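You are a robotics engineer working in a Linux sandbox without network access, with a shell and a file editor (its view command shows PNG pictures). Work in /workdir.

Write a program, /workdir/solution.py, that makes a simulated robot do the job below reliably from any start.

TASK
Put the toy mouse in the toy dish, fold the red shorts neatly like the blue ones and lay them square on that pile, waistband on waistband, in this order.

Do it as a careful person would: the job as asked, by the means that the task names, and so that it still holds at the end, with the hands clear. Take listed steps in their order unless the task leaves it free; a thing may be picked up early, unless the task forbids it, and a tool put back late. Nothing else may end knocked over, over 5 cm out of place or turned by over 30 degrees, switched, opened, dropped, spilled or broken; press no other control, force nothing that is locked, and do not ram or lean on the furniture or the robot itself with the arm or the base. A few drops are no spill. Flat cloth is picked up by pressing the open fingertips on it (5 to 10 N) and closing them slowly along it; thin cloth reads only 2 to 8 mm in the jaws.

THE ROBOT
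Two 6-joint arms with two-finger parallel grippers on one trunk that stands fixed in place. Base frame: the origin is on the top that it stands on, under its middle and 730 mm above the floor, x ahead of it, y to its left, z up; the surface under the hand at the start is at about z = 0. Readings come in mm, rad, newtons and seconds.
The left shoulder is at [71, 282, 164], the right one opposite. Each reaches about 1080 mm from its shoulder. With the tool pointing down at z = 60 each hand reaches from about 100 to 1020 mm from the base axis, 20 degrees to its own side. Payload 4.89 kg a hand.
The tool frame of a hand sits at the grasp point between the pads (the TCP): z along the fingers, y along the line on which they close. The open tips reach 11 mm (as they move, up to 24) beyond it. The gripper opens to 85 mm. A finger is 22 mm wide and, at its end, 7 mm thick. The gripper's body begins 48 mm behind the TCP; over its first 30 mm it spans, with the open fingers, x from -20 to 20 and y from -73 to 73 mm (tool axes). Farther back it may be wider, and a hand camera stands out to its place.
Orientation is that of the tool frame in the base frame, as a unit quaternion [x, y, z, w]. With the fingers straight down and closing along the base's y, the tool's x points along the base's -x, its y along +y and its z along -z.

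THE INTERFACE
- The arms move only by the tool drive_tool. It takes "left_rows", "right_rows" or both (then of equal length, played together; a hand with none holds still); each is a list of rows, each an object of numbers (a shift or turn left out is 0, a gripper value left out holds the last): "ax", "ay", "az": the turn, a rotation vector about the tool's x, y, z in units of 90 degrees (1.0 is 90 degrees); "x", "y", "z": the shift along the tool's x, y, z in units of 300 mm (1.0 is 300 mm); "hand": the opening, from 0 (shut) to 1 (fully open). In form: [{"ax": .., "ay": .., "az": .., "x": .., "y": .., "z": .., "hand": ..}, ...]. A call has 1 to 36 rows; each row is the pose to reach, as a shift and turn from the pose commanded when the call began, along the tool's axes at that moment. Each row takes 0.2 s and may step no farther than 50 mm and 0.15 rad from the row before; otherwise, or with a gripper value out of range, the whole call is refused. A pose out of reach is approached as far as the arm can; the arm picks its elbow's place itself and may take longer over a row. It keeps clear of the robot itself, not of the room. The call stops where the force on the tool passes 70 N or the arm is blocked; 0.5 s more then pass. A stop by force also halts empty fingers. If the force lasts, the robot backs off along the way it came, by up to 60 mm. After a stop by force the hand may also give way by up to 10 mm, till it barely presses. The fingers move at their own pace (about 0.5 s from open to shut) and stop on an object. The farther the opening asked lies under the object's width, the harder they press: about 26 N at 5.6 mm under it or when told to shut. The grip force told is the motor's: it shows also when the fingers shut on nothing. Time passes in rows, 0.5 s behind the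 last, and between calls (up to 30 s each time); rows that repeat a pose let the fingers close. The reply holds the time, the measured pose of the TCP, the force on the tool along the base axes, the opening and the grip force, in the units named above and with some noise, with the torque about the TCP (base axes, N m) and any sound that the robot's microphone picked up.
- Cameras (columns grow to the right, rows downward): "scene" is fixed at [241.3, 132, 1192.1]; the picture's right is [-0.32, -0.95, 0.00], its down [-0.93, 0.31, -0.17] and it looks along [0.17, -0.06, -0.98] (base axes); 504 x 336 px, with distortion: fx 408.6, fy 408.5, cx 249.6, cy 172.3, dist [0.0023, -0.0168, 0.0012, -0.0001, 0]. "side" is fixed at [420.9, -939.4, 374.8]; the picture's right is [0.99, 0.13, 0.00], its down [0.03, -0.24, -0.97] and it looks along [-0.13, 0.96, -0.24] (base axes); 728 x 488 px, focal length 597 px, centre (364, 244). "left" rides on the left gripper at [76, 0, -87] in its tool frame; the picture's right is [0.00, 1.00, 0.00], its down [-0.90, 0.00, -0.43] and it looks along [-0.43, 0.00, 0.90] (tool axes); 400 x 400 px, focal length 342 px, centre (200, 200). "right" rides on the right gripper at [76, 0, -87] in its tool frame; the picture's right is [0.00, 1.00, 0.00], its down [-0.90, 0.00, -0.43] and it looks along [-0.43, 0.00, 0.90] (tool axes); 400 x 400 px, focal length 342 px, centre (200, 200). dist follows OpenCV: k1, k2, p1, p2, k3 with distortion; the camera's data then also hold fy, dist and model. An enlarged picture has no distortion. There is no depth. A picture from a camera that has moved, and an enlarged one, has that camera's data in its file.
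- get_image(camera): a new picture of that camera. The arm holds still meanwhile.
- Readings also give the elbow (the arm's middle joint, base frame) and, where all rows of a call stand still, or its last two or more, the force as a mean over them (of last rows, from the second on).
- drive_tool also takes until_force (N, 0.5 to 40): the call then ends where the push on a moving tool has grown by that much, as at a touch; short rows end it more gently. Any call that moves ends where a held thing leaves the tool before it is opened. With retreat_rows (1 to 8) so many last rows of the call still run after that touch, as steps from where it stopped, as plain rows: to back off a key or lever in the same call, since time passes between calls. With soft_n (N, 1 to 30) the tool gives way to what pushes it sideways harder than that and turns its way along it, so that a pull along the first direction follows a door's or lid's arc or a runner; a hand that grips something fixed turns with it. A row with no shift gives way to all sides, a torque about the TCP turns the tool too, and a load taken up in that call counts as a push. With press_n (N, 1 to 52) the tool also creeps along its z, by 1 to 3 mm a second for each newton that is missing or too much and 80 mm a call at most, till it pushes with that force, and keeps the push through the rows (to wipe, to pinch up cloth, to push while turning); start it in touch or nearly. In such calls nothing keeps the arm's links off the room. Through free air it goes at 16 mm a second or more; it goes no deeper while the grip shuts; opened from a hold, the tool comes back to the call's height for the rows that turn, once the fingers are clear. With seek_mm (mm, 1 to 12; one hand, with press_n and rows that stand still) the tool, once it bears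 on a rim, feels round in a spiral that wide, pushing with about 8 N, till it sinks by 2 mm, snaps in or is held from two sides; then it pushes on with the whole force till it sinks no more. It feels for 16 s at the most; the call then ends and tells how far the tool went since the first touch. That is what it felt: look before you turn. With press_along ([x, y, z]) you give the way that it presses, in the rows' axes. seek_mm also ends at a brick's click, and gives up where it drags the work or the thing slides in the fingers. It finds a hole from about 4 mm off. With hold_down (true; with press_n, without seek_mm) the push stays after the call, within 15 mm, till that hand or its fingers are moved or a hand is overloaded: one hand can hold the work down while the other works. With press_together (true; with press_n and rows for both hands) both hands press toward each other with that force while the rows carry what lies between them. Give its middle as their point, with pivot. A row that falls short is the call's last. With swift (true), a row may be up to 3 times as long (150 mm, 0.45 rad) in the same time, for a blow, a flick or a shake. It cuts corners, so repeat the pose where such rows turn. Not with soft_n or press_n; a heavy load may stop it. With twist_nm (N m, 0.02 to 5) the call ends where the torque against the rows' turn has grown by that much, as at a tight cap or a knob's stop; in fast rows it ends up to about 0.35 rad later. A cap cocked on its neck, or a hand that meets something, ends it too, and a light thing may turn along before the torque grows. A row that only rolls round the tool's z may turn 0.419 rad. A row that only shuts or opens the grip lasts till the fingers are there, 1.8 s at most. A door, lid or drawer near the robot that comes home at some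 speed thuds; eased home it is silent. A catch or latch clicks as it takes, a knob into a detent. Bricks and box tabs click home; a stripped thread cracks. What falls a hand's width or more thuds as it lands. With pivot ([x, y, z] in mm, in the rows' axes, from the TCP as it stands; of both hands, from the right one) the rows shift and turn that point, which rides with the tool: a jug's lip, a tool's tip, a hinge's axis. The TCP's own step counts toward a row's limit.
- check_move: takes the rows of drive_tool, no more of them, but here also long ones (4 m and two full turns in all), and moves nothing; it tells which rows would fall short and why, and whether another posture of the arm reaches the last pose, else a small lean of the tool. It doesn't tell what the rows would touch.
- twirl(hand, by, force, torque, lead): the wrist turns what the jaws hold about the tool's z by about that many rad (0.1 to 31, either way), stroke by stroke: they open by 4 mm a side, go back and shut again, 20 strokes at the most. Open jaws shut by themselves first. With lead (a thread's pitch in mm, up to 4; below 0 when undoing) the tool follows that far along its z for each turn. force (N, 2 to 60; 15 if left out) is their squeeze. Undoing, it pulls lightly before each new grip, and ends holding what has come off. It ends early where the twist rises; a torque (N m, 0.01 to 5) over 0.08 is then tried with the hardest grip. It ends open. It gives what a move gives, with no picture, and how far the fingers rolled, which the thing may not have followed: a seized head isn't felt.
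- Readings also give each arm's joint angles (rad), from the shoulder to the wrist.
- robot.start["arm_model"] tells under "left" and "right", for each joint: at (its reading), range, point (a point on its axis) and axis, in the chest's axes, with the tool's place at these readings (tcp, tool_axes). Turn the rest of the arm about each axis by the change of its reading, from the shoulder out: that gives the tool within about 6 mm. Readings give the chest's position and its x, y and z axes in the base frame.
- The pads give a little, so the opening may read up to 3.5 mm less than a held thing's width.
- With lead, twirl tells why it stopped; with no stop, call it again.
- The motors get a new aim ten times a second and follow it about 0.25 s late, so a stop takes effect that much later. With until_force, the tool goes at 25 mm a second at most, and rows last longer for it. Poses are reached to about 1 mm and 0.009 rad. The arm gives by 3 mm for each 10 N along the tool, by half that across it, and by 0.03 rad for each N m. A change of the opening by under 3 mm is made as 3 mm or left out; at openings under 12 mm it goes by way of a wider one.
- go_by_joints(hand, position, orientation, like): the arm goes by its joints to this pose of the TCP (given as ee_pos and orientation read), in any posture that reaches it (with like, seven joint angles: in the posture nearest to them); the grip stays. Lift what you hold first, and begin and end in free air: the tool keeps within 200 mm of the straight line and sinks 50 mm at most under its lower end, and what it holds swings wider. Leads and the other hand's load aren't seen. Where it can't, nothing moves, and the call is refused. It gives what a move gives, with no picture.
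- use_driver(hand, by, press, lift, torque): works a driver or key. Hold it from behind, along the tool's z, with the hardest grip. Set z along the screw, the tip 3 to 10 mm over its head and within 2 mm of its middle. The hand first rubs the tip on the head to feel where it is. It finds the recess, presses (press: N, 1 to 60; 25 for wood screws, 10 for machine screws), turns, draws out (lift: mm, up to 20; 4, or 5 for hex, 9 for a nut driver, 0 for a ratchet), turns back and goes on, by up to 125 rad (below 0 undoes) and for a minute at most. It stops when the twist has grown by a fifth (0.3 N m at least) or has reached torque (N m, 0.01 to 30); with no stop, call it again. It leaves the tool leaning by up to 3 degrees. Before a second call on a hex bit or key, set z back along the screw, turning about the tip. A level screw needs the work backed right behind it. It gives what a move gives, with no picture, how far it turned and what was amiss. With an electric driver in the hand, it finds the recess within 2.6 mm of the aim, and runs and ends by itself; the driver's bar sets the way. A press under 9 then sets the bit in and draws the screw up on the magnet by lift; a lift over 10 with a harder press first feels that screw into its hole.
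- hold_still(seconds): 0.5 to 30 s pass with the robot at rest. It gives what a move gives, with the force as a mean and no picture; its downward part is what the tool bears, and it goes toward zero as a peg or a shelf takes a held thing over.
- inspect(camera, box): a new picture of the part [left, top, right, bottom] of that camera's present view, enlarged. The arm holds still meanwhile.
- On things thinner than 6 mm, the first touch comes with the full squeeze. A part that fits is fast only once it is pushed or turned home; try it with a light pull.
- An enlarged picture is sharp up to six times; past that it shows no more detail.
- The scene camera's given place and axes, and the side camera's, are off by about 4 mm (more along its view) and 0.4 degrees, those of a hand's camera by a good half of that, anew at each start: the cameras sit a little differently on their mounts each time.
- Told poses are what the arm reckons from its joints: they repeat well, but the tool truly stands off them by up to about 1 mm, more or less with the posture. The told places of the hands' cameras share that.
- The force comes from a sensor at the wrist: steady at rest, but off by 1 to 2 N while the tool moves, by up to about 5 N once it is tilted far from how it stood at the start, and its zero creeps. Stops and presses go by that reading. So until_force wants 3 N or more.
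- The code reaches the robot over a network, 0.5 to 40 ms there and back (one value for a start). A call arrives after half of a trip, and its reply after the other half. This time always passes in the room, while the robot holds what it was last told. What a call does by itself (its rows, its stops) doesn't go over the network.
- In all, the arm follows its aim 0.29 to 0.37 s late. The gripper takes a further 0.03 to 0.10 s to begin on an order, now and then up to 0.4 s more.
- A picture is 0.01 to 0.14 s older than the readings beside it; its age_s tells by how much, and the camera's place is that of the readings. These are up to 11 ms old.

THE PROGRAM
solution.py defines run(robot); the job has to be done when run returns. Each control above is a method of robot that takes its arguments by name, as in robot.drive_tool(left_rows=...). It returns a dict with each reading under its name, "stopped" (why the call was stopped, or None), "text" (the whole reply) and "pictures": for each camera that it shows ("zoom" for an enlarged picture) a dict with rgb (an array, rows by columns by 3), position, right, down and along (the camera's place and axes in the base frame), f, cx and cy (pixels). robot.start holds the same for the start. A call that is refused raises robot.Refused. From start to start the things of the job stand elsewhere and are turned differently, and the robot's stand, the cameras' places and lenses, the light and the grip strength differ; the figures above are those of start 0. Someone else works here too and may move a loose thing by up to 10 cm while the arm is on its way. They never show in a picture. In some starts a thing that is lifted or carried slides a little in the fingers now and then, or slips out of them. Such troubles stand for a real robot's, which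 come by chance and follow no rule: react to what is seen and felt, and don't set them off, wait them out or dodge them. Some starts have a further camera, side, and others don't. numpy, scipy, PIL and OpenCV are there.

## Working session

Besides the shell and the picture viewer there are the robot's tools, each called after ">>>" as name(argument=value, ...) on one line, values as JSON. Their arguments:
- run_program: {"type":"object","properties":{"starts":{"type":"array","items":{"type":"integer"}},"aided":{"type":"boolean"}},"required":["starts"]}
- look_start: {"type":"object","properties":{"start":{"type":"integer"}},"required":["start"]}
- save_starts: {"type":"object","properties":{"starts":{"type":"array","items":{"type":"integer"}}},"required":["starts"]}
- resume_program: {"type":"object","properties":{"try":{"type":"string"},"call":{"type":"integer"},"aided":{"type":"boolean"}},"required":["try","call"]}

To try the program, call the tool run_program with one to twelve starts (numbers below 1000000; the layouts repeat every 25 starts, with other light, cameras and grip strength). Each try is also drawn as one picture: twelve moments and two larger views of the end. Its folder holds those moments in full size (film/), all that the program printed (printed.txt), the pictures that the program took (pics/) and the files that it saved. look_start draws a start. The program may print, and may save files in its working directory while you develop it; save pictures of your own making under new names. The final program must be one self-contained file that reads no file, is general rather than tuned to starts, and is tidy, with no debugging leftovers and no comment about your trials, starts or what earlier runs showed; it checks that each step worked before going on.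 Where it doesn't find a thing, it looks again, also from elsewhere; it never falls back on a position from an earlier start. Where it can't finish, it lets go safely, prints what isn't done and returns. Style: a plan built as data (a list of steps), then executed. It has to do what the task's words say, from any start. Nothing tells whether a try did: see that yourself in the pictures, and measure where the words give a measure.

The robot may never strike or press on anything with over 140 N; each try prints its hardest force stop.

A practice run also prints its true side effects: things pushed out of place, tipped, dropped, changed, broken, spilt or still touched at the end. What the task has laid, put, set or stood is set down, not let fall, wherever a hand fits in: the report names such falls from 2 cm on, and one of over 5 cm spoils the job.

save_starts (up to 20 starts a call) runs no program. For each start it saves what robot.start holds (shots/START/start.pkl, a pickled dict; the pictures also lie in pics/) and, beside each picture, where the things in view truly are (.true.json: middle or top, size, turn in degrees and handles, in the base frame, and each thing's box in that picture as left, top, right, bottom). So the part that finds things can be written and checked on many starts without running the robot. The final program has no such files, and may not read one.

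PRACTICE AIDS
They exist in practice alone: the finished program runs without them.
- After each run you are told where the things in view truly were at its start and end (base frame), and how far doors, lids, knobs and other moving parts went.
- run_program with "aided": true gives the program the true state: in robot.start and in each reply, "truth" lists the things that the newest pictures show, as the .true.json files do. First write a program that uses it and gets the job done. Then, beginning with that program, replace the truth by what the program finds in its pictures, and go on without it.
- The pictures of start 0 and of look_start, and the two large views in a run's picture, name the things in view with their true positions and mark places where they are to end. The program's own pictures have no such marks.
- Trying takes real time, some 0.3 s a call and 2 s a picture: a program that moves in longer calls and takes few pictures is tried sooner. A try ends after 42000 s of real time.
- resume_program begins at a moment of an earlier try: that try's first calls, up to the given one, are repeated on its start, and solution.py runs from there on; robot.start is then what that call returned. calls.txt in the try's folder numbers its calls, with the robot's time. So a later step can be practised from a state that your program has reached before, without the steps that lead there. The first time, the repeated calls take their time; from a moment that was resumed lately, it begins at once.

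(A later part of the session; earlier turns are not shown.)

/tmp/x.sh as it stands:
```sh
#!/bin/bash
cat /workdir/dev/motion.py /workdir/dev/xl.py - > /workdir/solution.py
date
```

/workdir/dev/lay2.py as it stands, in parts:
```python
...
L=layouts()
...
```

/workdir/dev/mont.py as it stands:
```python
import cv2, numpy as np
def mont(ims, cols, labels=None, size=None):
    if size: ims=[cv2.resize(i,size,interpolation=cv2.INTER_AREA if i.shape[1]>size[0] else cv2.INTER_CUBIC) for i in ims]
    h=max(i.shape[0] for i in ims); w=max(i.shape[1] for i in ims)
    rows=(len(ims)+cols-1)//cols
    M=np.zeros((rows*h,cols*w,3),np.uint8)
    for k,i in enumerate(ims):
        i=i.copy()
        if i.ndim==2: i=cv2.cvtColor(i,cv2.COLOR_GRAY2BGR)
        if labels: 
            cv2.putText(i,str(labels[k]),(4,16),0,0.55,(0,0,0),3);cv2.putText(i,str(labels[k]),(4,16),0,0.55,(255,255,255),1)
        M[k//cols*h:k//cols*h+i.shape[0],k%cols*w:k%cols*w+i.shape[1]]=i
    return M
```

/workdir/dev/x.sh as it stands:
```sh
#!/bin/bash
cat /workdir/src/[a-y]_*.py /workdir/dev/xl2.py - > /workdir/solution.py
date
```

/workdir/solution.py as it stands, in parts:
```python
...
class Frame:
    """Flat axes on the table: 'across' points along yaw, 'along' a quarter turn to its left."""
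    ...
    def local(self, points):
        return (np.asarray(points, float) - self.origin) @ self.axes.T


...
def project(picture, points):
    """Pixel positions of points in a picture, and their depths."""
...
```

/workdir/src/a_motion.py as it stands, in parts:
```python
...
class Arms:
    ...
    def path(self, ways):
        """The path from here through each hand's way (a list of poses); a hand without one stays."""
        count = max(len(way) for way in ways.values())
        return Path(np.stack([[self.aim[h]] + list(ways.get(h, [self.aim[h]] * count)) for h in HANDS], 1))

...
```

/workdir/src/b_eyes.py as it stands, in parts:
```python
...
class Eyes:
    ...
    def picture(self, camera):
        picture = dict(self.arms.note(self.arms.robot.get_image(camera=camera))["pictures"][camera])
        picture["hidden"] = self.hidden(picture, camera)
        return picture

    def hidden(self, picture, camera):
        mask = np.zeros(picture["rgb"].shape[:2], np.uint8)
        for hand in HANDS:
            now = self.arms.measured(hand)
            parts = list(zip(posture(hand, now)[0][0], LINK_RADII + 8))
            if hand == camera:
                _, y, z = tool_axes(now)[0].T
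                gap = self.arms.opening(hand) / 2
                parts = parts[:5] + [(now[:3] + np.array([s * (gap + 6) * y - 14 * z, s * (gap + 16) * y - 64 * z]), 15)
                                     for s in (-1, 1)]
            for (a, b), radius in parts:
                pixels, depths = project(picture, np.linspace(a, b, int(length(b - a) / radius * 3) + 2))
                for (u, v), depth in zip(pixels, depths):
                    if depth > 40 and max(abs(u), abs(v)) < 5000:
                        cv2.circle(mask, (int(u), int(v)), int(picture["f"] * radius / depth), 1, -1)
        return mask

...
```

>>> run_program(starts=[0,1,2,5,7,8,9,12,18,19,21,23], aided=true)

```text
start 0: the program crashed; ended at 4 s after 2 calls; force stops 0; side effects: none; picture: runs/023_start0/film.png
truly, at the start (base frame, mm): toy mouse middle [810.0, 319.0, 45.0], turned 82.0 degrees; toy dish top [243.0, -255.0, 4.0], turned 23.0 degrees; red shorts middle [377.0, 170.0, 34.0], its own corners (two of the hem, then the upper outer ends) [[398.0, 128.0, 1.0], [492.0, 218.0, 1.0], [425.0, 297.0, 5.0], [295.0, 224.0, 2.0]], the middle of its top edge [422.0, 234.0, 1.0], 18% lying open
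truly, at the end (base frame, mm): toy mouse middle [810.0, 319.0, 45.0], turned 82.0 degrees; toy dish top [243.0, -255.0, 4.0], turned 23.0 degrees; red shorts middle [377.0, 170.0, 34.0], its own corners (two of the hem, then the upper outer ends) [[398.0, 128.0, 1.0], [492.0, 218.0, 1.0], [425.0, 297.0, 5.0], [295.0, 224.0, 2.0]], the middle of its top edge [422.0, 234.0, 1.0], 18% lying open
rest t=3.7(3) | l [431.9 634.4 359.6 134.9   0.2  -0.2] F[-0.1 -0.8 -0.1] o85.1 g0.0 | r [ 431.6 -635.   359.9   45.1   -0.2    0.2] F[ 0.4 -0.1  0.2] o85.1 g0.0
Traceback (most recent call last):
  File "solution.py", line 458, in run
    out[k]=e.look(g(n),H,hs); say(a,k); out[k+'_truth']=a.readings['truth']
                  ~^^^
  File "solution.py", line 455, in <lambda>
    g=lambda n:A(*[t for t in T if t['name']==n and 'centre' in t][0]['centre'][:2])
                  ~~~~~~~~~~~~~~~~~~~~~~~~~~~~~~~~~~~~~~~~~~~~~~~~^^^
IndexError: list index out of range

start 1: the program crashed; ended at 4 s after 2 calls; force stops 0; side effects: none; picture: runs/023_start1/film.png
truly, at the start (base frame, mm): toy mouse middle [751.0, 363.0, 45.0], turned 87.0 degrees; toy dish top [285.0, -269.0, 4.0], turned 5.0 degrees; red shorts middle [343.0, 192.0, 34.0], its own corners (two of the hem, then the upper outer ends) [[355.0, 147.0, 1.0], [466.0, 216.0, 1.0], [416.0, 307.0, 5.0], [273.0, 261.0, 2.0]], the middle of its top edge [400.0, 245.0, 1.0], 18% lying open; folded blue shorts middle [719.0, 388.0, 24.0], turned -37.0 degrees; folded blue shorts middle [716.0, 370.0, 8.0], turned -40.0 degrees
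truly, at the end (base frame, mm): toy mouse middle [751.0, 363.0, 45.0], turned 87.0 degrees; toy dish top [285.0, -269.0, 4.0], turned 5.0 degrees; red shorts middle [343.0, 192.0, 34.0], its own corners (two of the hem, then the upper outer ends) [[355.0, 147.0, 1.0], [466.0, 216.0, 1.0], [416.0, 307.0, 5.0], [273.0, 261.0, 2.0]], the middle of its top edge [400.0, 245.0, 1.0], 18% lying open
rest t=3.8(3) | l [432.4 635.1 360.3 134.8  -0.1  -0. ] F[0.5 0.  0.1] o85.1 g0.1 | r [ 432.8 -634.1  359.7   45.1   -0.1    0.1] F[0.9 0.  0. ] o85.1 g0.1
Traceback (most recent call last):
  File "solution.py", line 458, in run
    out[k]=e.look(g(n),H,hs); say(a,k); out[k+'_truth']=a.readings['truth']
                  ~^^^
  File "solution.py", line 455, in <lambda>
    g=lambda n:A(*[t for t in T if t['name']==n and 'centre' in t][0]['centre'][:2])
                  ~~~~~~~~~~~~~~~~~~~~~~~~~~~~~~~~~~~~~~~~~~~~~~~~^^^
IndexError: list index out of range

start 2: the program crashed; ended at 4 s after 2 calls; force stops 0; side effects: none; picture: runs/023_start2/film.png
truly, at the start (base frame, mm): toy mouse middle [659.0, 310.0, 45.0], turned 81.0 degrees; toy dish top [103.0, -188.0, 4.0], turned 58.0 degrees; red shorts middle [276.0, 151.0, 34.0], its own corners (two of the hem, then the upper outer ends) [[299.0, 111.0, 1.0], [388.0, 206.0, 1.0], [316.0, 281.0, 5.0], [191.0, 199.0, 2.0]], the middle of its top edge [317.0, 217.0, 1.0], 18% lying open; folded blue shorts middle [630.0, 338.0, 24.0], turned -43.0 degrees; folded blue shorts middle [627.0, 316.0, 8.0], turned -45.0 degrees
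truly, at the end (base frame, mm): toy mouse middle [659.0, 310.0, 45.0], turned 81.0 degrees; toy dish top [103.0, -188.0, 4.0], turned 58.0 degrees; red shorts middle [276.0, 151.0, 34.0], its own corners (two of the hem, then the upper outer ends) [[299.0, 111.0, 1.0], [388.0, 206.0, 1.0], [316.0, 281.0, 5.0], [191.0, 199.0, 2.0]], the middle of its top edge [317.0, 217.0, 1.0], 18% lying open
rest t=3.7(3) | l [432.3 635.1 359.8 134.8  -0.3  -0.1] F[ 0.2 -0.5  0.2] o85.2 g0.0 | r [ 432.  -635.   359.5   45.2    0.     0.1] F[ 0.2 -0.2  0.2] o85.2 g0.1
Traceback (most recent call last):
  File "solution.py", line 458, in run
    out[k]=e.look(g(n),H,hs); say(a,k); out[k+'_truth']=a.readings['truth']
                  ~^^^
  File "solution.py", line 455, in <lambda>
    g=lambda n:A(*[t for t in T if t['name']==n and 'centre' in t][0]['centre'][:2])
                  ~~~~~~~~~~~~~~~~~~~~~~~~~~~~~~~~~~~~~~~~~~~~~~~~^^^
IndexError: list index out of range

start 5: the program ran to its end; ended at 15 s after 11 calls; force stops 0; side effects: none; picture: runs/023_start5/film.png
truly, at the start (base frame, mm): toy mouse middle [387.0, 570.0, 45.0], turned 133.0 degrees; toy dish top [461.0, -193.0, 4.0], turned 77.0 degrees; red shorts middle [326.0, 190.0, 34.0], its own corners (two of the hem, then the upper outer ends) [[373.0, 187.0, 1.0], [344.0, 314.0, 1.0], [242.0, 297.0, 5.0], [238.0, 147.0, 2.0]], the middle of its top edge [295.0, 262.0, 1.0], 18% lying open; toy dish middle [461.0, -193.0, 15.0], turned 77.0 degrees
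truly, at the end (base frame, mm): toy mouse middle [387.0, 570.0, 45.0], turned 133.0 degrees; red shorts middle [326.0, 190.0, 34.0], its own corners (two of the hem, then the upper outer ends) [[373.0, 187.0, 1.0], [344.0, 314.0, 1.0], [242.0, 297.0, 5.0], [238.0, 147.0, 2.0]], the middle of its top edge [295.0, 262.0, 1.0], 18% lying open; toy fish middle [503.0, -815.0, 13.0], turned 175.0 degrees; label feeder middle [334.0, -860.0, 40.0], turned 90.0 degrees; pate can middle [605.0, -815.0, 17.0], turned 90.0 degrees
rest t=3.7(3) | l [432.5 635.2 360.  135.   -0.2   0.2] F[-0.1  0.3 -0.2] o85.2 g0.1 | r [ 431.9 -635.1  360.1   45.     0.1   -0. ] F[0.5 0.4 0.1] o85.2 g0.0
dish t=7.6(6) | l [432.6 634.9 360.1 135.   -0.2   0.2] F[-0.3  0.4 -0.2] o85.2 g0.1 | r [ 480.2 -185.5  287.3  109.8  -23.8   -8.5] F[-0.3 -0.6  0. ] o85.2 g0.1
pile t=11.5(9) | l [362.5 578.2 447.5 129.9 -19.6 -16.2] F[ 0.  -1.4  0. ] o85.2 g0.1 | r [ 432.  -635.2  360.3   45.1    0.     0. ] F[ 0.2  0.5 -0.2] o85.2 g0.1
heap t=14.8(13) | l [345.6 183.2 347.7  70.1 -23.9   8.9] F[-0.3 -0.1  0.1] o85.2 g0.2 | r [ 432.1 -635.   360.3   45.1    0.     0. ] F[ 0.2  0.5 -0.2] o85.2 g0.1

start 7: the program ran to its end; ended at 16 s after 11 calls; force stops 0; side effects: none; picture: runs/023_start7/film.png
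truly, at the start (base frame, mm): toy mouse middle [779.0, 299.0, 45.0], turned 83.0 degrees; toy dish top [285.0, -175.0, 4.0], turned 74.0 degrees; red shorts middle [364.0, 177.0, 34.0], its own corners (two of the hem, then the upper outer ends) [[382.0, 134.0, 1.0], [481.0, 219.0, 1.0], [419.0, 302.0, 5.0], [284.0, 235.0, 2.0]], the middle of its top edge [412.0, 238.0, 1.0], 18% lying open; folded blue shorts middle [748.0, 327.0, 24.0], turned -41.0 degrees; folded blue shorts middle [745.0, 306.0, 8.0], turned -43.0 degrees; toy dish middle [285.0, -175.0, 15.0], turned 74.0 degrees
truly, at the end (base frame, mm): toy mouse middle [779.0, 299.0, 45.0], turned 83.0 degrees; toy dish top [285.0, -175.0, 4.0], turned 74.0 degrees; red shorts middle [364.0, 177.0, 34.0], its own corners (two of the hem, then the upper outer ends) [[382.0, 134.0, 1.0], [481.0, 219.0, 1.0], [419.0, 302.0, 5.0], [284.0, 235.0, 2.0]], the middle of its top edge [412.0, 238.0, 1.0], 18% lying open
rest t=3.6(3) | l [432.  634.8 360.4 134.8  -0.2  -0.2] F[-0.3 -0.7 -0.3] o85.3 g0.0 | r [ 431.2 -634.9  360.3   45.2   -0.1    0.1] F[ 0.  -0.3 -0.2] o85.3 g0.0
dish t=8.2(6) | l [432.  635.  360.4 134.8  -0.2  -0.2] F[-0.3 -0.5 -0.3] o85.3 g0.1 | r [ 304.5 -167.8  287.2  110.1  -23.9   -8.8] F[-0.2 -0.3  0. ] o85.3 g0.0
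pile t=12.6(10) | l [ 744.8  347.4  448.1 -169.9    4.6  -24.9] F[-0.4 -0.2 -0.6] o85.3 g0.0 | r [ 432.3 -634.7  359.6   44.8   -0.    -0.1] F[-0.1 -0.4  0. ] o85.3 g0.1
heap t=15.9(13) | l [368.5 197.8 347.5 170.   -4.2 -25.1] F[ 0.  -0.6 -0.1] o85.3 g0.0 | r [ 432.3 -634.9  359.5   44.8    0.1   -0.1] F[-0.2 -0.1 -0.3] o85.3 g0.1

start 8: the program ran to its end; ended at 16 s after 11 calls; force stops 0; side effects: none; picture: runs/023_start8/film.png
truly, at the start (base frame, mm): toy mouse middle [566.0, 360.0, 45.0], turned 133.0 degrees; toy dish top [662.0, -345.0, 4.0], turned 123.0 degrees; red shorts middle [354.0, -32.0, 34.0], its own corners (two of the hem, then the upper outer ends) [[396.0, -51.0, 1.0], [414.0, 78.0, 1.0], [312.0, 98.0, 5.0], [256.0, -41.0, 2.0]], the middle of its top edge [349.0, 46.0, 1.0], 18% lying open; toy dish middle [662.0, -345.0, 15.0], turned 123.0 degrees; folded blue shorts middle [526.0, 355.0, 24.0], turned 9.0 degrees; folded blue shorts middle [536.0, 339.0, 8.0], turned 6.0 degrees
truly, at the end (base frame, mm): toy mouse middle [566.0, 360.0, 45.0], turned 133.0 degrees; toy dish top [662.0, -345.0, 4.0], turned 123.0 degrees; red shorts middle [354.0, -32.0, 34.0], its own corners (two of the hem, then the upper outer ends) [[396.0, -51.0, 1.0], [414.0, 78.0, 1.0], [312.0, 98.0, 5.0], [256.0, -41.0, 2.0]], the middle of its top edge [349.0, 46.0, 1.0], 18% lying open
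rest t=2.8(2) | l [432.4 635.2 359.8 134.9   0.1  -0.2] F[ 0.3 -0.5 -0.2] o85.1 g0.0 | r [ 432.3 -634.4  360.4   44.9   -0.2    0.2] F[ 0.3 -0.7 -0.8] o85.1 g0.1
dish t=8.2(7) | l [432.2 635.3 359.9 134.9   0.   -0.1] F[ 0.2 -0.1 -0.4] o85.1 g0.0 | r [ 682.5 -345.4  287.1   90.   -25.3    0. ] F[ 0.3 -0.2  0.9] o85.1 g0.0
pile t=11.8(10) | l [546.4 354.9 447.1  89.9 -25.3   0. ] F[-2.2  0.5  0. ] o85.1 g0.0 | r [ 432.5 -634.9  360.3   45.     0.1   -0.1] F[-0.3  0.3  0.5] o85.1 g0.1
heap t=15.5(14) | l [369.8 -45.5 346.6  50.2 -19.4  16.4] F[-0.7  1.5  0.4] o85.1 g0.0 | r [ 432.6 -635.   360.3   45.     0.1   -0.1] F[-0.2  0.   0.2] o85.1 g0.1

start 9: the program ran to its end; ended at 14 s after 11 calls; force stops 0; side effects: none; picture: runs/023_start9/film.png
truly, at the start (base frame, mm): toy mouse middle [423.0, 424.0, 45.0], turned 136.0 degrees; toy dish top [600.0, -395.0, 4.0], turned 109.0 degrees; red shorts middle [337.0, 25.0, 34.0], its own corners (two of the hem, then the upper outer ends) [[382.0, 12.0, 1.0], [379.0, 142.0, 1.0], [275.0, 146.0, 5.0], [242.0, 0.0, 2.0]], the middle of its top edge [320.0, 101.0, 1.0], 18% lying open; folded blue shorts middle [383.0, 417.0, 24.0], turned 12.0 degrees; folded blue shorts middle [392.0, 403.0, 8.0], turned 9.0 degrees; toy dish middle [600.0, -395.0, 15.0], turned 109.0 degrees
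truly, at the end (base frame, mm): toy mouse middle [423.0, 424.0, 45.0], turned 136.0 degrees; toy dish top [600.0, -395.0, 4.0], turned 109.0 degrees; red shorts middle [337.0, 25.0, 34.0], its own corners (two of the hem, then the upper outer ends) [[382.0, 12.0, 1.0], [379.0, 142.0, 1.0], [275.0, 146.0, 5.0], [242.0, 0.0, 2.0]], the middle of its top edge [320.0, 101.0, 1.0], 18% lying open
rest t=3.3(3) | l [432.4 634.4 359.7 134.9   0.1  -0.2] F[-0.3 -0.6 -0.6] o85.2 g0.0 | r [ 431.8 -635.4  360.4   44.8    0.1    0.1] F[-0.5  0.3 -0.6] o85.2 g0.1
dish t=7.0(6) | l [432.7 634.3 359.6 134.9   0.1  -0.2] F[-0.2 -0.5 -0.6] o85.2 g0.0 | r [ 620.7 -395.4  287.8   90.1  -25.7   -0.1] F[-0.5  1.1 -1.6] o85.2 g0.0
pile t=10.3(9) | l [402.6 424.1 447.4 109.9 -23.8  -8.6] F[ 2.  -0.8  0.1] o85.2 g0.2 | r [ 431.9 -635.   360.5   45.    -0.1    0. ] F[-0.4  0.5 -0.5] o85.2 g0.1
heap t=14.1(13) | l [352.9  11.2 346.9  50.1 -19.8  16.3] F[ 2.2  0.2 -0.7] o85.2 g0.1 | r [ 432.7 -635.3  360.5   45.    -0.1    0. ] F[-0.7  0.6 -0.3] o85.2 g0.1

start 12: the program ran to its end; ended at 16 s after 11 calls; force stops 0; side effects: none; picture: runs/023_start12/film.png
truly, at the start (base frame, mm): toy mouse middle [760.0, 404.0, 45.0], turned 79.0 degrees; toy dish top [253.0, -184.0, 4.0], turned 52.0 degrees; red shorts middle [456.0, 170.0, 34.0], its own corners (two of the hem, then the upper outer ends) [[481.0, 130.0, 1.0], [566.0, 229.0, 1.0], [490.0, 301.0, 5.0], [368.0, 214.0, 2.0]], the middle of its top edge [494.0, 238.0, 1.0], 18% lying open; toy dish middle [253.0, -184.0, 15.0], turned 52.0 degrees; folded blue shorts middle [731.0, 434.0, 24.0], turned -45.0 degrees; folded blue shorts middle [728.0, 410.0, 8.0], turned -47.0 degrees
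truly, at the end (base frame, mm): toy mouse middle [760.0, 404.0, 45.0], turned 79.0 degrees; toy dish top [253.0, -184.0, 4.0], turned 52.0 degrees; red shorts middle [456.0, 170.0, 34.0], its own corners (two of the hem, then the upper outer ends) [[481.0, 130.0, 1.0], [566.0, 229.0, 1.0], [490.0, 301.0, 5.0], [368.0, 214.0, 2.0]], the middle of its top edge [494.0, 238.0, 1.0], 18% lying open
rest t=3.7(3) | l [432.8 635.1 359.8 134.9  -0.1   0.1] F[-0.3  0.  -0.2] o85.3 g0.0 | r [ 432.  -635.2  359.4   44.8   -0.    -0.1] F[0.2 0.4 0.1] o85.3 g0.1
dish t=8.2(6) | l [432.7 635.1 359.8 134.9  -0.1   0.1] F[-0.2  0.8  0. ] o85.3 g0.1 | r [ 272.5 -176.8  286.5  110.1  -23.7   -8.6] F[-1.4  0.6  0.4] o85.3 g0.1
pile t=12.7(10) | l [ 727.4  454.7  447.1 -169.9    4.5  -24.9] F[ 1.5 -0.5 -0.7] o85.3 g0.1 | r [ 432.4 -635.1  359.7   45.2   -0.    -0.1] F[0.  0.5 0.2] o85.3 g0.1
heap t=16.2(14) | l [460.  190.7 347.1 169.9  -4.3 -24.9] F[ 1.3  0.5 -1.1] o85.3 g0.1 | r [ 432.3 -635.2  359.7   45.2   -0.    -0.1] F[0.3 0.7 0.4] o85.3 g0.0

start 18: the program ran to its end; ended at 13 s after 11 calls; force stops 0; side effects: none; picture: runs/023_start18/film.png
truly, at the start (base frame, mm): toy mouse middle [421.0, 370.0, 45.0], turned 137.0 degrees; toy dish top [570.0, -410.0, 4.0], turned 78.0 degrees; red shorts middle [310.0, -9.0, 34.0], its own corners (two of the hem, then the upper outer ends) [[355.0, -22.0, 1.0], [353.0, 108.0, 1.0], [249.0, 113.0, 5.0], [215.0, -33.0, 2.0]], the middle of its top edge [294.0, 67.0, 1.0], 18% lying open; toy dish middle [570.0, -410.0, 15.0], turned 78.0 degrees; folded blue shorts middle [381.0, 361.0, 24.0], turned 13.0 degrees; folded blue shorts middle [389.0, 347.0, 8.0], turned 10.0 degrees
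truly, at the end (base frame, mm): toy mouse middle [421.0, 370.0, 45.0], turned 137.0 degrees; toy dish top [570.0, -410.0, 4.0], turned 78.0 degrees; red shorts middle [310.0, -9.0, 34.0], its own corners (two of the hem, then the upper outer ends) [[355.0, -22.0, 1.0], [353.0, 108.0, 1.0], [249.0, 113.0, 5.0], [215.0, -33.0, 2.0]], the middle of its top edge [294.0, 67.0, 1.0], 18% lying open
rest t=2.9(3) | l [432.4 634.9 360.  135.   -0.1  -0. ] F[ 0.3 -0.5  0.1] o85.1 g0.1 | r [ 432.1 -635.2  360.2   45.3   -0.1    0.1] F[ 0.4  0.  -0.3] o85.1 g0.1
dish t=6.3(6) | l [432.4 635.  359.9 134.9  -0.1  -0. ] F[ 0.4 -0.4 -0.1] o85.1 g0.1 | r [ 589.7 -416.8  287.1   70.1  -23.8    8.9] F[ 0.2 -1.2  0.3] o85.1 g0.1
pile t=9.7(9) | l [400.7 367.9 446.7 109.8 -23.8  -8.8] F[-1.1  0.6  0.5] o85.1 g0.1 | r [ 431.9 -635.   360.    45.     0.1   -0. ] F[ 0.4 -0.2 -0.2] o85.1 g0.0
heap t=13.3(12) | l [325.9 -22.1 346.7  49.9 -19.6  16.2] F[-1.3  0.5  0. ] o85.1 g0.1 | r [ 432.  -635.   360.    45.     0.1   -0. ] F[ 0.5 -0.1 -0.3] o85.1 g0.1

start 19: the program ran to its end; ended at 15 s after 11 calls; force stops 0; side effects: none; picture: runs/023_start19/film.png
truly, at the start (base frame, mm): toy mouse middle [594.0, 383.0, 45.0], turned 130.0 degrees; toy dish top [566.0, -476.0, 4.0], turned 53.0 degrees; red shorts middle [393.0, -12.0, 34.0], its own corners (two of the hem, then the upper outer ends) [[439.0, -16.0, 1.0], [414.0, 111.0, 1.0], [311.0, 97.0, 5.0], [304.0, -53.0, 2.0]], the middle of its top edge [363.0, 60.0, 1.0], 18% lying open; folded blue shorts middle [554.0, 379.0, 24.0], turned 6.0 degrees; folded blue shorts middle [565.0, 363.0, 8.0], turned 4.0 degrees; toy dish middle [566.0, -476.0, 15.0], turned 53.0 degrees
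truly, at the end (base frame, mm): toy mouse middle [594.0, 383.0, 45.0], turned 130.0 degrees; toy dish top [566.0, -476.0, 4.0], turned 53.0 degrees; red shorts middle [393.0, -12.0, 34.0], its own corners (two of the hem, then the upper outer ends) [[439.0, -16.0, 1.0], [414.0, 111.0, 1.0], [311.0, 97.0, 5.0], [304.0, -53.0, 2.0]], the middle of its top edge [363.0, 60.0, 1.0], 18% lying open; toy dish middle [566.0, -476.0, 15.0], turned 53.0 degrees
rest t=2.8(2) | l [431.5 634.5 360.1 135.   -0.1  -0.1] F[-0.7  0.  -0.6] o85.2 g0.1 | r [ 432.3 -634.6  360.3   44.9    0.2    0.2] F[ 0.4 -0.8 -0.3] o85.2 g0.1
dish t=7.0(6) | l [431.4 634.7 360.2 135.2   0.   -0.1] F[-0.4  0.2 -0.8] o85.2 g0.1 | r [ 585.4 -483.   287.1   69.9  -23.8    8.9] F[ 0.3 -1.6 -0.7] o85.2 g0.0
pile t=11.2(10) | l [574.4 378.3 447.   90.1 -25.3  -0.1] F[-0.2  0.1 -0.8] o85.2 g0.0 | r [ 431.9 -634.9  360.5   45.1   -0.    -0.1] F[-0.3  0.1  0.1] o85.2 g0.0
heap t=14.5(13) | l [409.3 -25.6 346.8  49.9 -19.5  16.4] F[ 0.  -0.3 -0.8] o85.2 g0.1 | r [ 432.2 -634.6  360.5   45.1   -0.    -0.1] F[-0.5 -0.7  0.9] o85.2 g0.0

start 21: the program ran to its end; ended at 17 s after 11 calls; force stops 0; side effects: none; picture: runs/023_start21/film.png
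truly, at the start (base frame, mm): toy mouse middle [503.0, 955.0, 45.0], turned 127.0 degrees; toy dish top [512.0, 166.0, 4.0], turned 119.0 degrees; red shorts middle [368.0, 549.0, 34.0], its own corners (two of the hem, then the upper outer ends) [[414.0, 542.0, 1.0], [395.0, 670.0, 1.0], [292.0, 661.0, 5.0], [276.0, 512.0, 2.0]], the middle of its top edge [342.0, 623.0, 1.0], 18% lying open; folded blue shorts middle [462.0, 954.0, 24.0], turned 3.0 degrees; folded blue shorts middle [475.0, 936.0, 8.0], turned 0.0 degrees; toy dish middle [512.0, 166.0, 15.0], turned 119.0 degrees
truly, at the end (base frame, mm): toy mouse middle [503.0, 955.0, 45.0], turned 127.0 degrees; toy dish top [512.0, 166.0, 4.0], turned 119.0 degrees; red shorts middle [368.0, 549.0, 34.0], its own corners (two of the hem, then the upper outer ends) [[414.0, 542.0, 1.0], [395.0, 670.0, 1.0], [292.0, 661.0, 5.0], [276.0, 512.0, 2.0]], the middle of its top edge [342.0, 623.0, 1.0], 18% lying open; label feeder middle [384.0, -510.0, 40.0], turned 90.0 degrees; treat box middle [552.0, -555.0, 18.0], turned 93.0 degrees; toy fish middle [553.0, -465.0, 13.0], turned 175.0 degrees; catnip tin middle [655.0, -555.0, 20.0], turned 90.0 degrees
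rest t=3.9(3) | l [432.9 635.  360.1 134.8  -0.    0.1] F[0.  0.2 0.7] o85.3 g0.0 | r [ 432.6 -635.2  359.7   45.1   -0.1    0. ] F[0.2 1.3 0.2] o85.3 g0.2
dish t=8.3(6) | l [531.3 158.7 287.1  69.9 -23.8   8.7] F[-0.2  0.7  0.3] o85.3 g0.2 | r [ 432.7 -635.   359.7   45.1   -0.2    0.2] F[-0.2  1.5  0. ] o85.3 g0.1
pile t=13.1(10) | l [ 446.1  967.6  447.4 -130.    19.4  -16.4] F[-0.2 -0.3  0.7] o85.3 g0.0 | r [ 432.8 -635.1  359.6   45.1   -0.1    0. ] F[-0.1  0.9  0.4] o85.3 g0.0
heap t=16.7(14) | l [ 352.4  562.7  347.6 -129.9   19.3  -16.1] F[ 0.3 -0.6  0.3] o85.3 g0.0 | r [ 432.7 -635.2  359.8   45.1   -0.2    0.2] F[0.3 0.6 0.3] o85.3 g0.1

start 23: the program ran to its end; ended at 15 s after 11 calls; force stops 0; side effects: none; picture: runs/023_start23/film.png
truly, at the start (base frame, mm): toy mouse middle [574.0, 375.0, 45.0], turned 138.0 degrees; toy dish top [678.0, -359.0, 4.0], turned 72.0 degrees; red shorts middle [337.0, -13.0, 34.0], its own corners (two of the hem, then the upper outer ends) [[383.0, -21.0, 1.0], [365.0, 108.0, 1.0], [261.0, 100.0, 5.0], [245.0, -49.0, 2.0]], the middle of its top edge [311.0, 61.0, 1.0], 18% lying open; toy dish middle [678.0, -359.0, 15.0], turned 72.0 degrees; folded blue shorts middle [534.0, 366.0, 24.0], turned 15.0 degrees; folded blue shorts middle [542.0, 350.0, 8.0], turned 12.0 degrees
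truly, at the end (base frame, mm): toy mouse middle [574.0, 375.0, 45.0], turned 138.0 degrees; toy dish top [678.0, -359.0, 4.0], turned 72.0 degrees; red shorts middle [337.0, -13.0, 34.0], its own corners (two of the hem, then the upper outer ends) [[383.0, -21.0, 1.0], [365.0, 108.0, 1.0], [261.0, 100.0, 5.0], [245.0, -49.0, 2.0]], the middle of its top edge [311.0, 61.0, 1.0], 18% lying open
rest t=2.6(2) | l [432.7 635.  360.1 134.7   0.    0. ] F[-0.6 -0.7  0.2] o85.1 g0.1 | r [ 432.6 -634.9  359.7   45.     0.     0.1] F[ 0.6 -0.4 -0.4] o85.1 g0.0
dish t=7.9(7) | l [432.4 635.3 360.1 134.7   0.    0. ] F[-0.3 -0.5  0.4] o85.1 g0.1 | r [ 698.8 -359.3  287.    89.8  -25.4   -0.1] F[-0.6 -1.7  1.4] o85.1 g0.0
pile t=11.5(10) | l [555.3 366.1 447.6  89.9 -25.7  -0.1] F[ 0.8 -0.1  1.4] o85.1 g0.2 | r [ 432.3 -634.5  360.1   45.    -0.    -0.1] F[ 0.3 -0.4 -0.5] o85.1 g0.1
heap t=15.3(14) | l [347.  -30.9 347.8  30.  -12.8  21.9] F[0.3 0.6 1.5] o85.1 g0.0 | r [ 432.5 -634.4  360.1   45.    -0.    -0.1] F[-0.1 -0.1 -0.1] o85.1 g0.1
```

```bash
cd /workdir; ls runs | tail -12; ls runs/$(ls runs | tail -1)
```

```text
023_start0
023_start1
023_start12
023_start18
023_start19
023_start2
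023_start21
023_start23
023_start5
023_start7
023_start8
023_start9
calls.txt
data.pkl
film
film.png
pics
printed.txt
solution.py
```

```bash
cd /workdir; python3 - <<'E'
import sys,glob,pickle;sys.path.insert(0,'dev')
from mont import *
import cv2,numpy as np
rows=[]
for k in ('dish','pile','heap'):
    for s in (5,7,8,9,12,23):
        p=pickle.load(open(f'runs/023_start{s}/data.pkl','rb'))[k]
        im=p['rgb'][...,::-1].copy(); c,_=cv2.findContours(p['hidden'],cv2.RETR_LIST,cv2.CHAIN_APPROX_NONE); cv2.drawContours(im,c,-1,(0,255,0),1)
        rows.append(cv2.resize(im,(320,320),interpolation=cv2.INTER_AREA))
for s in (5,7,8,9,12,23):
        p=pickle.load(open(f'runs/023_start{s}/data.pkl','rb'))['scene']
        im=p['rgb'][...,::-1].copy(); c,_=cv2.findContours(p['hidden'],cv2.RETR_LIST,cv2.CHAIN_APPROX_NONE); cv2.drawContours(im,c,-1,(0,255,0),1)
        rows.append(cv2.resize(im,(320,213),interpolation=cv2.INTER_AREA))
print({k:v for k,v in p.items() if k not in('rgb','hidden')})
cv2.imwrite('v/a.png',mont(rows,6))
E
```

```text
{'position': array([ 543.8,  250.4, 1090.1]), 'right': array([-0.9529,  0.3033,  0.    ]), 'down': array([ 0.2944,  0.9251, -0.2399]), 'along': array([-0.0727, -0.2286, -0.9708]), 'f': 312.9, 'cx': 249.6, 'cy': 172.3, 'fy': 312.9, 'dist': array([ 0.0023, -0.0168,  0.0012, -0.0001,  0.    ]), 'model': 'radial', 'age_s': 0.076}
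```

View /workdir/v/a.png

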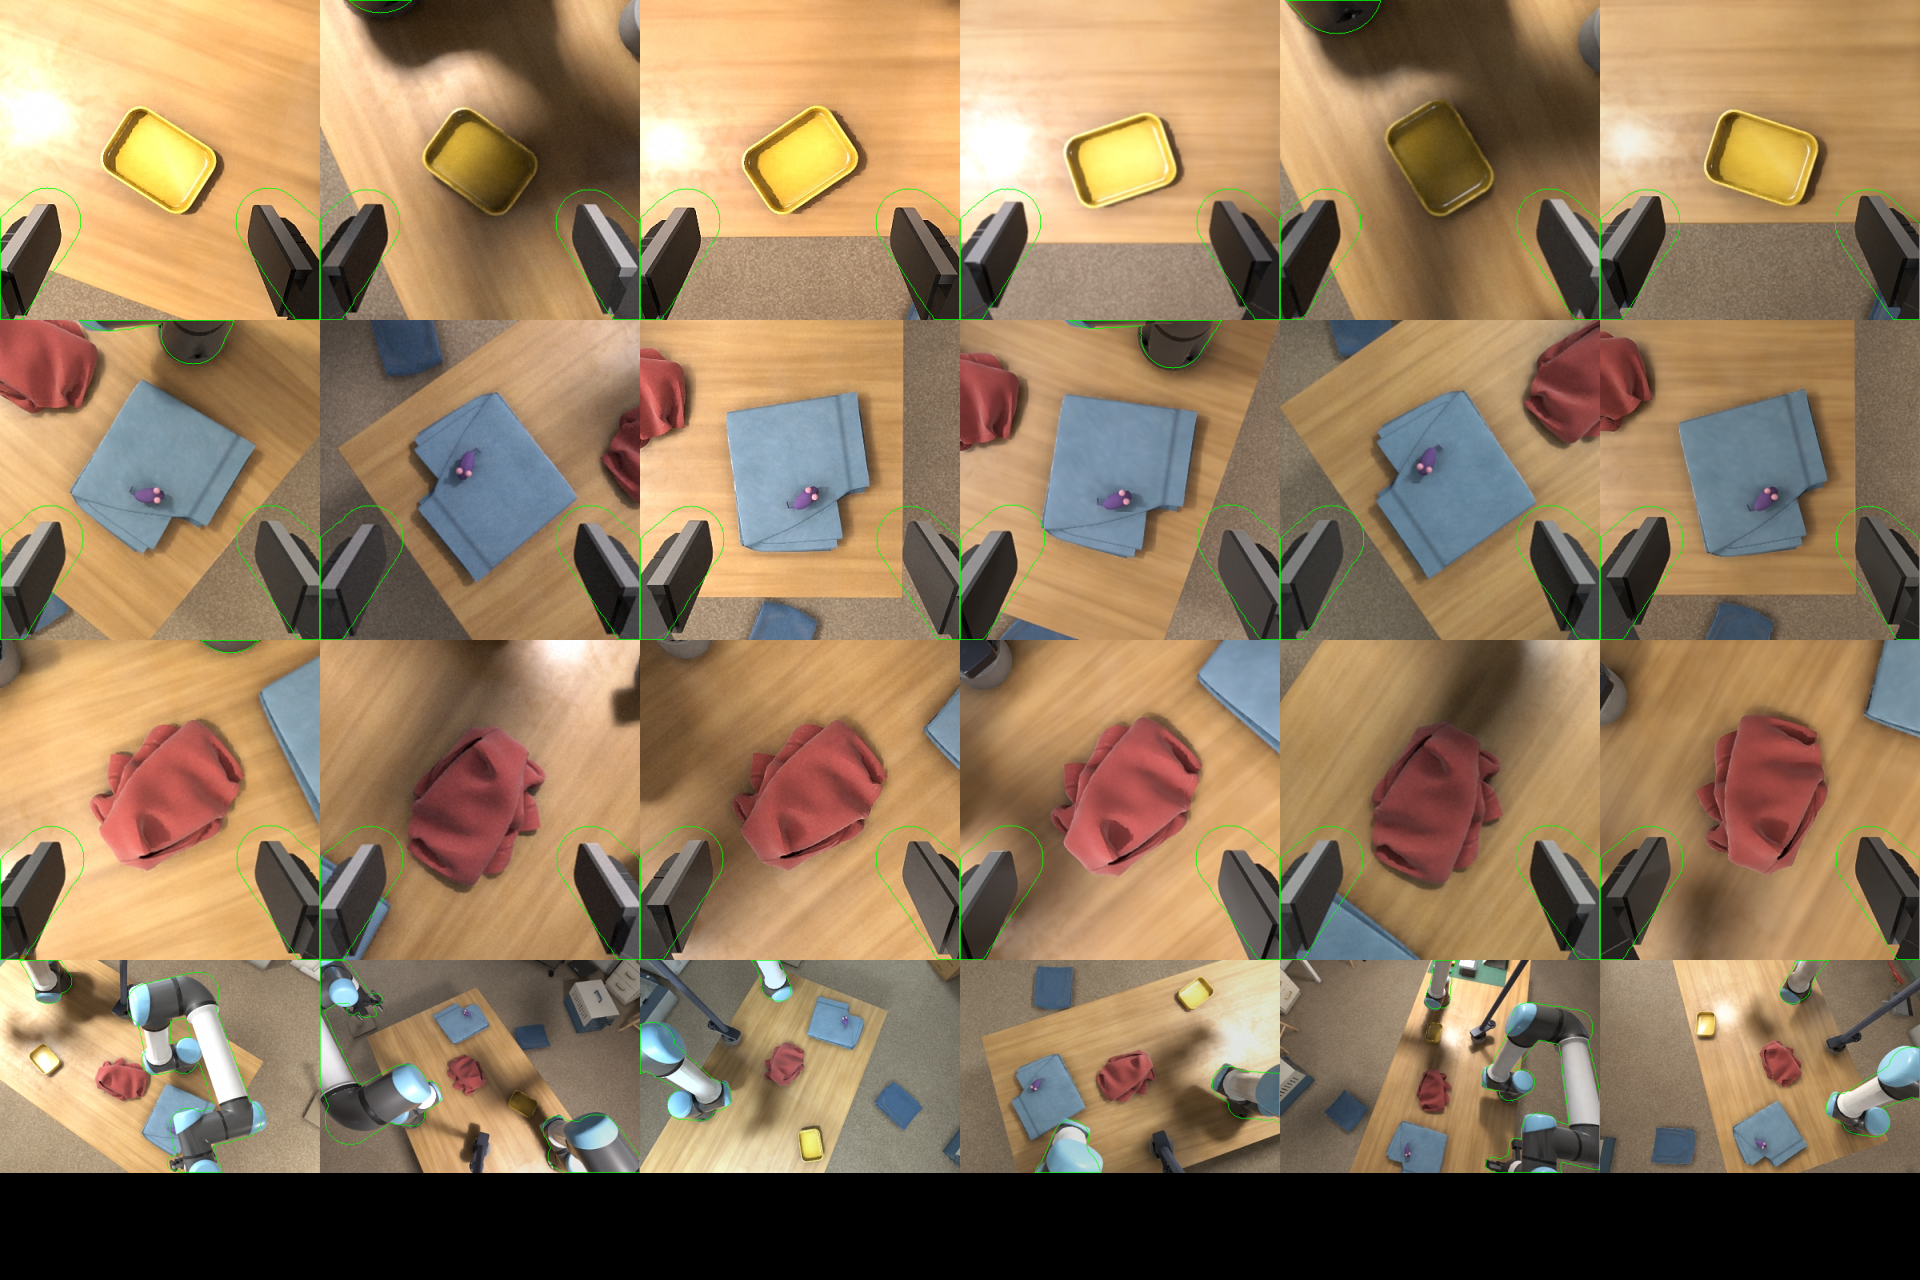

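```bash
cd /workdir; python3 - <<'E'
import sys,glob,pickle;sys.path[:0]=['dev','.']
import cv2,numpy as np
from lay2 import L
from solution import project
def samp(p,P):
    uv=np.round(project(p,P)[0]).astype(int); H,W=p['rgb'].shape[:2]
    ok=(uv[:,0]>=0)&(uv[:,0]<W)&(uv[:,1]>=0)&(uv[:,1]<H)
    if ok.sum()<5: return '      -      '
    hsv=cv2.cvtColor(p['rgb'].astype(np.float32)/255,cv2.COLOR_RGB2HSV)[uv[ok,1],uv[ok,0]]
    h=(hsv[:,0]+60)%360-60
    return '%4d %.2f %.2f'%(np.median(h),np.median(hsv[:,1]),np.median(hsv[:,2]))
rng=np.random.default_rng(0)
def disc(c,r,z): return np.c_[c+rng.uniform(-r,r,(80,2)),np.full(80,z)]
print('     red           | wood          | blue          | dish          | mouse         | carpet')
def row(p,l): return ' | '.join(samp(p,P) for P in (disc(l['heap'],50,70),disc(l['P'](260,-250),40,0),disc(l['P'](120,80),60,32),disc(l['dish'],35,4),disc(l['c']+41*l['r'],5,56),disc(l['P'](560,-150),30,0)))
for s,l in L.items():
    p=pickle.load(open(f'shots/{s}/start.pkl','rb'))['pictures']['scene']; print('%2d'%s,row(p,l))
for s in (5,7,8,9,12,18,19,21,23):
    d=pickle.load(open(f'runs/023_start{s}/data.pkl','rb'))
    for k in('pile','dish'): print('%2d'%s,row(d[k],L[s]),k)
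E
```

```text
     red           | wood          | blue          | dish          | mouse         | carpet
 0    2 0.56 0.50 |   30 0.54 0.60 |  207 0.29 0.61 |   49 0.50 1.00 |  271 0.39 0.46 |  212 0.39 0.47
 1    3 0.59 0.56 |   28 0.57 0.61 |  207 0.20 0.56 |   55 0.47 1.00 |  287 0.37 0.44 |   26 0.34 0.53
 2    2 0.52 0.62 |   33 0.47 0.59 |  204 0.31 0.61 |   42 0.69 0.40 |  264 0.40 0.55 |   29 0.09 0.30
 3    1 0.51 0.61 |   33 0.48 0.74 |  206 0.30 0.68 |   49 0.59 0.97 |  265 0.41 0.57 |  200 0.34 0.95
 4   -2 0.50 0.70 |   32 0.41 0.97 |  210 0.36 0.78 |   59 0.29 1.00 |  261 0.44 0.67 |  214 0.45 0.65
 5    2 0.54 0.63 |   35 0.38 1.00 |  205 0.31 0.64 |   32 0.07 1.00 |  264 0.41 0.46 |   34 0.29 0.70
 6    0 0.53 0.40 |   30 0.49 0.51 |  209 0.33 0.63 |   50 0.55 1.00 |  265 0.43 0.54 |   29 0.05 0.22
 7    0 0.51 0.48 |   31 0.47 0.46 |  208 0.32 0.62 |   47 0.61 0.96 |  240 0.28 0.50 |   14 0.07 0.21
 8    0 0.47 0.58 |   39 0.39 0.84 |  205 0.37 0.61 |   57 0.51 0.93 |  258 0.42 0.56 |  210 0.48 0.53
 9    2 0.54 0.54 |   33 0.45 0.75 |  205 0.32 0.44 |   54 0.50 0.89 |  268 0.41 0.35 |  210 0.40 0.43
10    0 0.53 0.62 |   31 0.48 0.91 |  211 0.32 0.50 |   59 0.28 1.00 |  269 0.39 0.50 |  214 0.34 0.52
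11    1 0.52 0.58 |   33 0.48 0.78 |  205 0.28 0.65 |   51 0.57 0.96 |  273 0.38 0.47 |  210 0.38 0.46
12    2 0.55 0.51 |   28 0.47 0.58 |  206 0.31 0.55 |   51 0.40 1.00 |  267 0.40 0.43 |   32 0.29 0.53
13    2 0.54 0.43 |   32 0.48 0.51 |  203 0.28 0.65 |   51 0.55 1.00 |  268 0.39 0.57 |  210 0.26 0.45
14    0 0.50 0.53 |   32 0.47 0.42 |  206 0.35 0.61 |   51 0.58 1.00 |  260 0.42 0.51 |  211 0.31 0.45
15    3 0.56 0.42 |   29 0.51 0.48 |  207 0.27 0.54 |   43 0.69 0.94 |  222 0.23 0.44 |   19 0.06 0.25
16    1 0.52 0.53 |   31 0.50 0.55 |  206 0.31 0.59 |   49 0.58 0.95 |  271 0.42 0.46 |  212 0.41 0.46
17    4 0.56 0.59 |   33 0.52 0.69 |  201 0.26 0.60 |   56 0.43 1.00 |  273 0.37 0.49 |   35 0.29 0.51
18    0 0.52 0.59 |   32 0.41 0.87 |  207 0.35 0.64 |   55 0.51 1.00 |  262 0.42 0.59 |  213 0.42 0.55
19    0 0.52 0.50 |   33 0.44 0.76 |  210 0.40 0.49 |  182 0.08 0.99 |  227 0.36 0.37 |       -      
20    4 0.55 0.64 |   29 0.55 0.54 |  201 0.22 0.60 |   42 0.71 0.86 |  -23 0.20 0.54 |   31 0.20 0.33
21    4 0.60 0.47 |   31 0.53 0.79 |  204 0.24 0.56 |   46 0.59 1.00 |  278 0.35 0.43 |  209 0.30 0.41
22    1 0.56 0.54 |   31 0.49 0.67 |  210 0.33 0.45 |   50 0.52 0.96 |  268 0.42 0.38 |  212 0.31 0.41
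23    3 0.58 0.51 |   32 0.46 0.85 |  205 0.28 0.49 |   49 0.37 1.00 |  271 0.39 0.42 |  210 0.33 0.40
24    1 0.55 0.56 |   30 0.45 0.80 |   29 0.06 0.53 |   46 0.06 1.00 |  267 0.41 0.41 |   29 0.28 0.59
 5    4 0.57 0.71 |       -       |  200 0.22 0.65 |       -       |  277 0.37 0.55 |       -       pile
 5       -       |       -       |       -       |   59 0.50 1.00 |       -       |       -       dish
 7       -       |   26 0.32 0.86 |  210 0.32 0.62 |       -       |  266 0.43 0.55 |       -       pile
 7       -       |       -       |       -       |   42 0.73 0.64 |       -       |       -       dish
 8       -       |   31 0.39 0.99 |  206 0.24 0.76 |       -       |  276 0.38 0.64 |       -       pile
 8       -       |       -       |       -       |   53 0.64 1.00 |       -       |       -       dish
 9       -       |       -       |  208 0.27 0.66 |       -       |  272 0.40 0.55 |   21 0.19 0.11 pile
 9       -       |       -       |       -       |   57 0.49 1.00 |       -       |       -       dish
12    1 0.54 0.51 |   29 0.35 0.58 |  204 0.33 0.60 |       -       |  266 0.41 0.51 |       -       pile
12       -       |       -       |       -       |   42 0.73 0.37 |       -       |       -       dish
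18    0 0.51 0.54 |       -       |  206 0.36 0.69 |       -       |  259 0.43 0.54 |  200 0.06 0.33 pile
18       -       |       -       |       -       |   51 0.58 1.00 |       -       |       -       dish
19       -       |   28 0.40 0.95 |  208 0.28 0.69 |       -       |  273 0.40 0.54 |       -       pile
19       -       |       -       |       -       |   55 0.46 0.95 |       -       |       -       dish
21       -       |   29 0.42 0.88 |  206 0.25 0.56 |       -       |  278 0.38 0.45 |       -       pile
21       -       |       -       |       -       |   43 0.70 0.94 |       -       |       -       dish
23       -       |   31 0.07 0.24 |  202 0.25 0.56 |       -       |  275 0.39 0.45 |       -       pile
23       -       |       -       |       -       |   45 0.68 0.91 |       -       |       -       dish
```

```bash
cd /workdir; cat >> src/b_eyes.py <<'E'


class TopView:
    """A picture laid flat on a level plane, in the axes of a frame: columns go across, rows along."""

    def __init__(self, picture, frame, half, height, grain=1.5):
        self.frame, self.grain = frame, grain
        ticks = np.arange(-half, half, grain)
        self.low = ticks[0]
        self.local = np.stack(np.meshgrid(ticks, ticks), -1)
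        ground = frame.world(self.local)
        pixels = project(picture, np.dstack([ground, np.broadcast_to(height, ground.shape[:2])]))[0].astype(np.float32)
        self.rgb = cv2.remap(picture["rgb"], pixels, None, cv2.INTER_LINEAR).astype(np.float32) / 255
        self.seen = cv2.remap(1 - picture["hidden"], pixels, None, cv2.INTER_NEAREST) > 0
        hue, self.saturation, self.value = cv2.split(cv2.cvtColor(cv2.GaussianBlur(self.rgb, (0, 0), 0.7), cv2.COLOR_RGB2HSV))
        self.hue = (hue + 45) % 360 - 45

    def world(self, pixels):
        return self.frame.world(self.low + np.asarray(pixels, float) * self.grain)

    def pixels(self, points):
        return (self.frame.local(points) - self.low) / self.grain

    def filled(self, polygon):
        mask = np.zeros(self.seen.shape, np.uint8)
        return cv2.fillPoly(mask, [np.round(self.pixels(polygon) * 8).astype(np.int32)], 1, shift=3) > 0

    def coloured(self, hues, saturation):
        return self.seen & (self.hue > hues[0]) & (self.hue < hues[1]) & (self.saturation > saturation) & (self.value > 0.06)

    def red(self):
        return self.coloured((-22, 15), 0.27)

    def blue(self):
        return self.coloured((165, 240), 0.1)

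    def purple(self):
        return self.coloured((246, 305), 0.2)

    def warmth(self):
        """How far blue falls short of green: high for yellow, middling for wood, low for the floor."""
        _, green, blue = cv2.split(cv2.GaussianBlur(self.rgb, (0, 0), 1.0))
        return (green - blue) / (green + 0.02)

    def yellow(self):
        warmth, wood = self.warmth(), self.coloured((20, 40), 0.38)
        return self.coloured((36, 68), 0.3) & (warmth > 0.1 + (np.median(warmth[wood]) if wood.any() else 0.33))

    def patches(self, mask, least, bridge=3.0):
        """The outlines (world points) of the mask's patches of at least so many mm2, the largest first."""
        size = 2 * int(bridge / self.grain / 2) + 1
        mask = cv2.morphologyEx(mask.astype(np.uint8), cv2.MORPH_CLOSE, np.ones((size, size), np.uint8))
        mask = cv2.morphologyEx(mask, cv2.MORPH_OPEN, np.ones((2, 2), np.uint8), anchor=(0, 0))
        contours = cv2.findContours(mask, cv2.RETR_EXTERNAL, cv2.CHAIN_APPROX_NONE)[0]
        contours = sorted(contours, key=cv2.contourArea, reverse=True)
        return [self.world(c[::-1, 0]) for c in contours if cv2.contourArea(c) * self.grain**2 >= least]
E
sed -i 's/(gap + 16) \* y - 64 \* z\]), 15)/(gap + 12) * y - 64 * z]), 16)/' src/b_eyes.py
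dev/x.sh </dev/null; python3 - <<'E'
import sys,glob,pickle;sys.path[:0]=['dev','.']
from lay2 import L
from solution import *
from mont import mont
ims=[]
for s in (5,7,8,9,12,18,19,21,23):
    d=pickle.load(open(f'runs/023_start{s}/data.pkl','rb')); l=L[s]
    v=TopView(d['pile'],Frame(l['c'],l['yaw']),200,28,0.7)
    im=(v.rgb[...,::-1]*255).astype(np.uint8).copy()
    o=v.patches(v.blue()|v.purple(),20000)[0]; cv2.polylines(im,[v.pixels(o).astype(np.int32)],1,(0,255,0),1)
    q=v.frame.local(o)+[158.5,139]
    print(s,cv2.approxPolyDP(q.astype(np.float32),3.5,True)[:,0].round().astype(int).tolist())
    cv2.polylines(im,[v.pixels(v.frame.world(np.array([[-1,-1],[1,-1],[1,1],[-1,1]])*[158.5,139])).astype(np.int32)],1,(255,255,255),1)
    ims.append(im[::-1])
cv2.imwrite('v/a.png',mont(ims[:6],3))
E
```

```text
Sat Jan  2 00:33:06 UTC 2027
5 [[270, -2], [290, 38], [306, 164], [303, 185], [290, 188], [282, 199], [212, 199], [200, 222], [200, 255], [185, 269], [2, 269], [4, 9], [46, 3]]
7 [[274, 3], [293, 46], [308, 166], [304, 191], [293, 193], [288, 205], [213, 206], [203, 227], [201, 261], [189, 274], [61, 276], [2, 271], [8, 10], [48, 6]]
8 [[269, 2], [284, 27], [290, 50], [307, 164], [304, 188], [291, 191], [285, 204], [213, 205], [201, 227], [202, 260], [188, 274], [3, 277], [3, 16], [40, 10]]
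9 [[277, -2], [296, 38], [313, 166], [310, 185], [297, 188], [291, 200], [218, 200], [206, 222], [206, 258], [192, 271], [5, 272], [6, 7], [33, 2], [248, -6]]
12 [[276, -1], [296, 44], [313, 169], [308, 187], [296, 190], [290, 202], [218, 202], [206, 227], [206, 257], [192, 271], [8, 272], [9, 10], [58, 4]]
18 [[269, -3], [285, 24], [308, 163], [305, 184], [292, 188], [284, 200], [213, 202], [204, 220], [203, 256], [190, 270], [4, 274], [2, 12], [57, 4]]
19 [[271, -3], [292, 42], [308, 166], [306, 184], [292, 188], [286, 199], [213, 201], [203, 222], [201, 255], [191, 267], [5, 269], [8, 8], [57, 2]]
21 [[274, -2], [287, 17], [296, 45], [313, 164], [311, 186], [297, 188], [289, 201], [219, 202], [208, 223], [208, 259], [196, 271], [10, 275], [8, 13], [45, 7]]
23 [[269, -2], [285, 22], [292, 46], [308, 164], [305, 185], [292, 188], [287, 199], [214, 200], [204, 222], [204, 255], [191, 269], [6, 272], [5, 12], [42, 6]]
```

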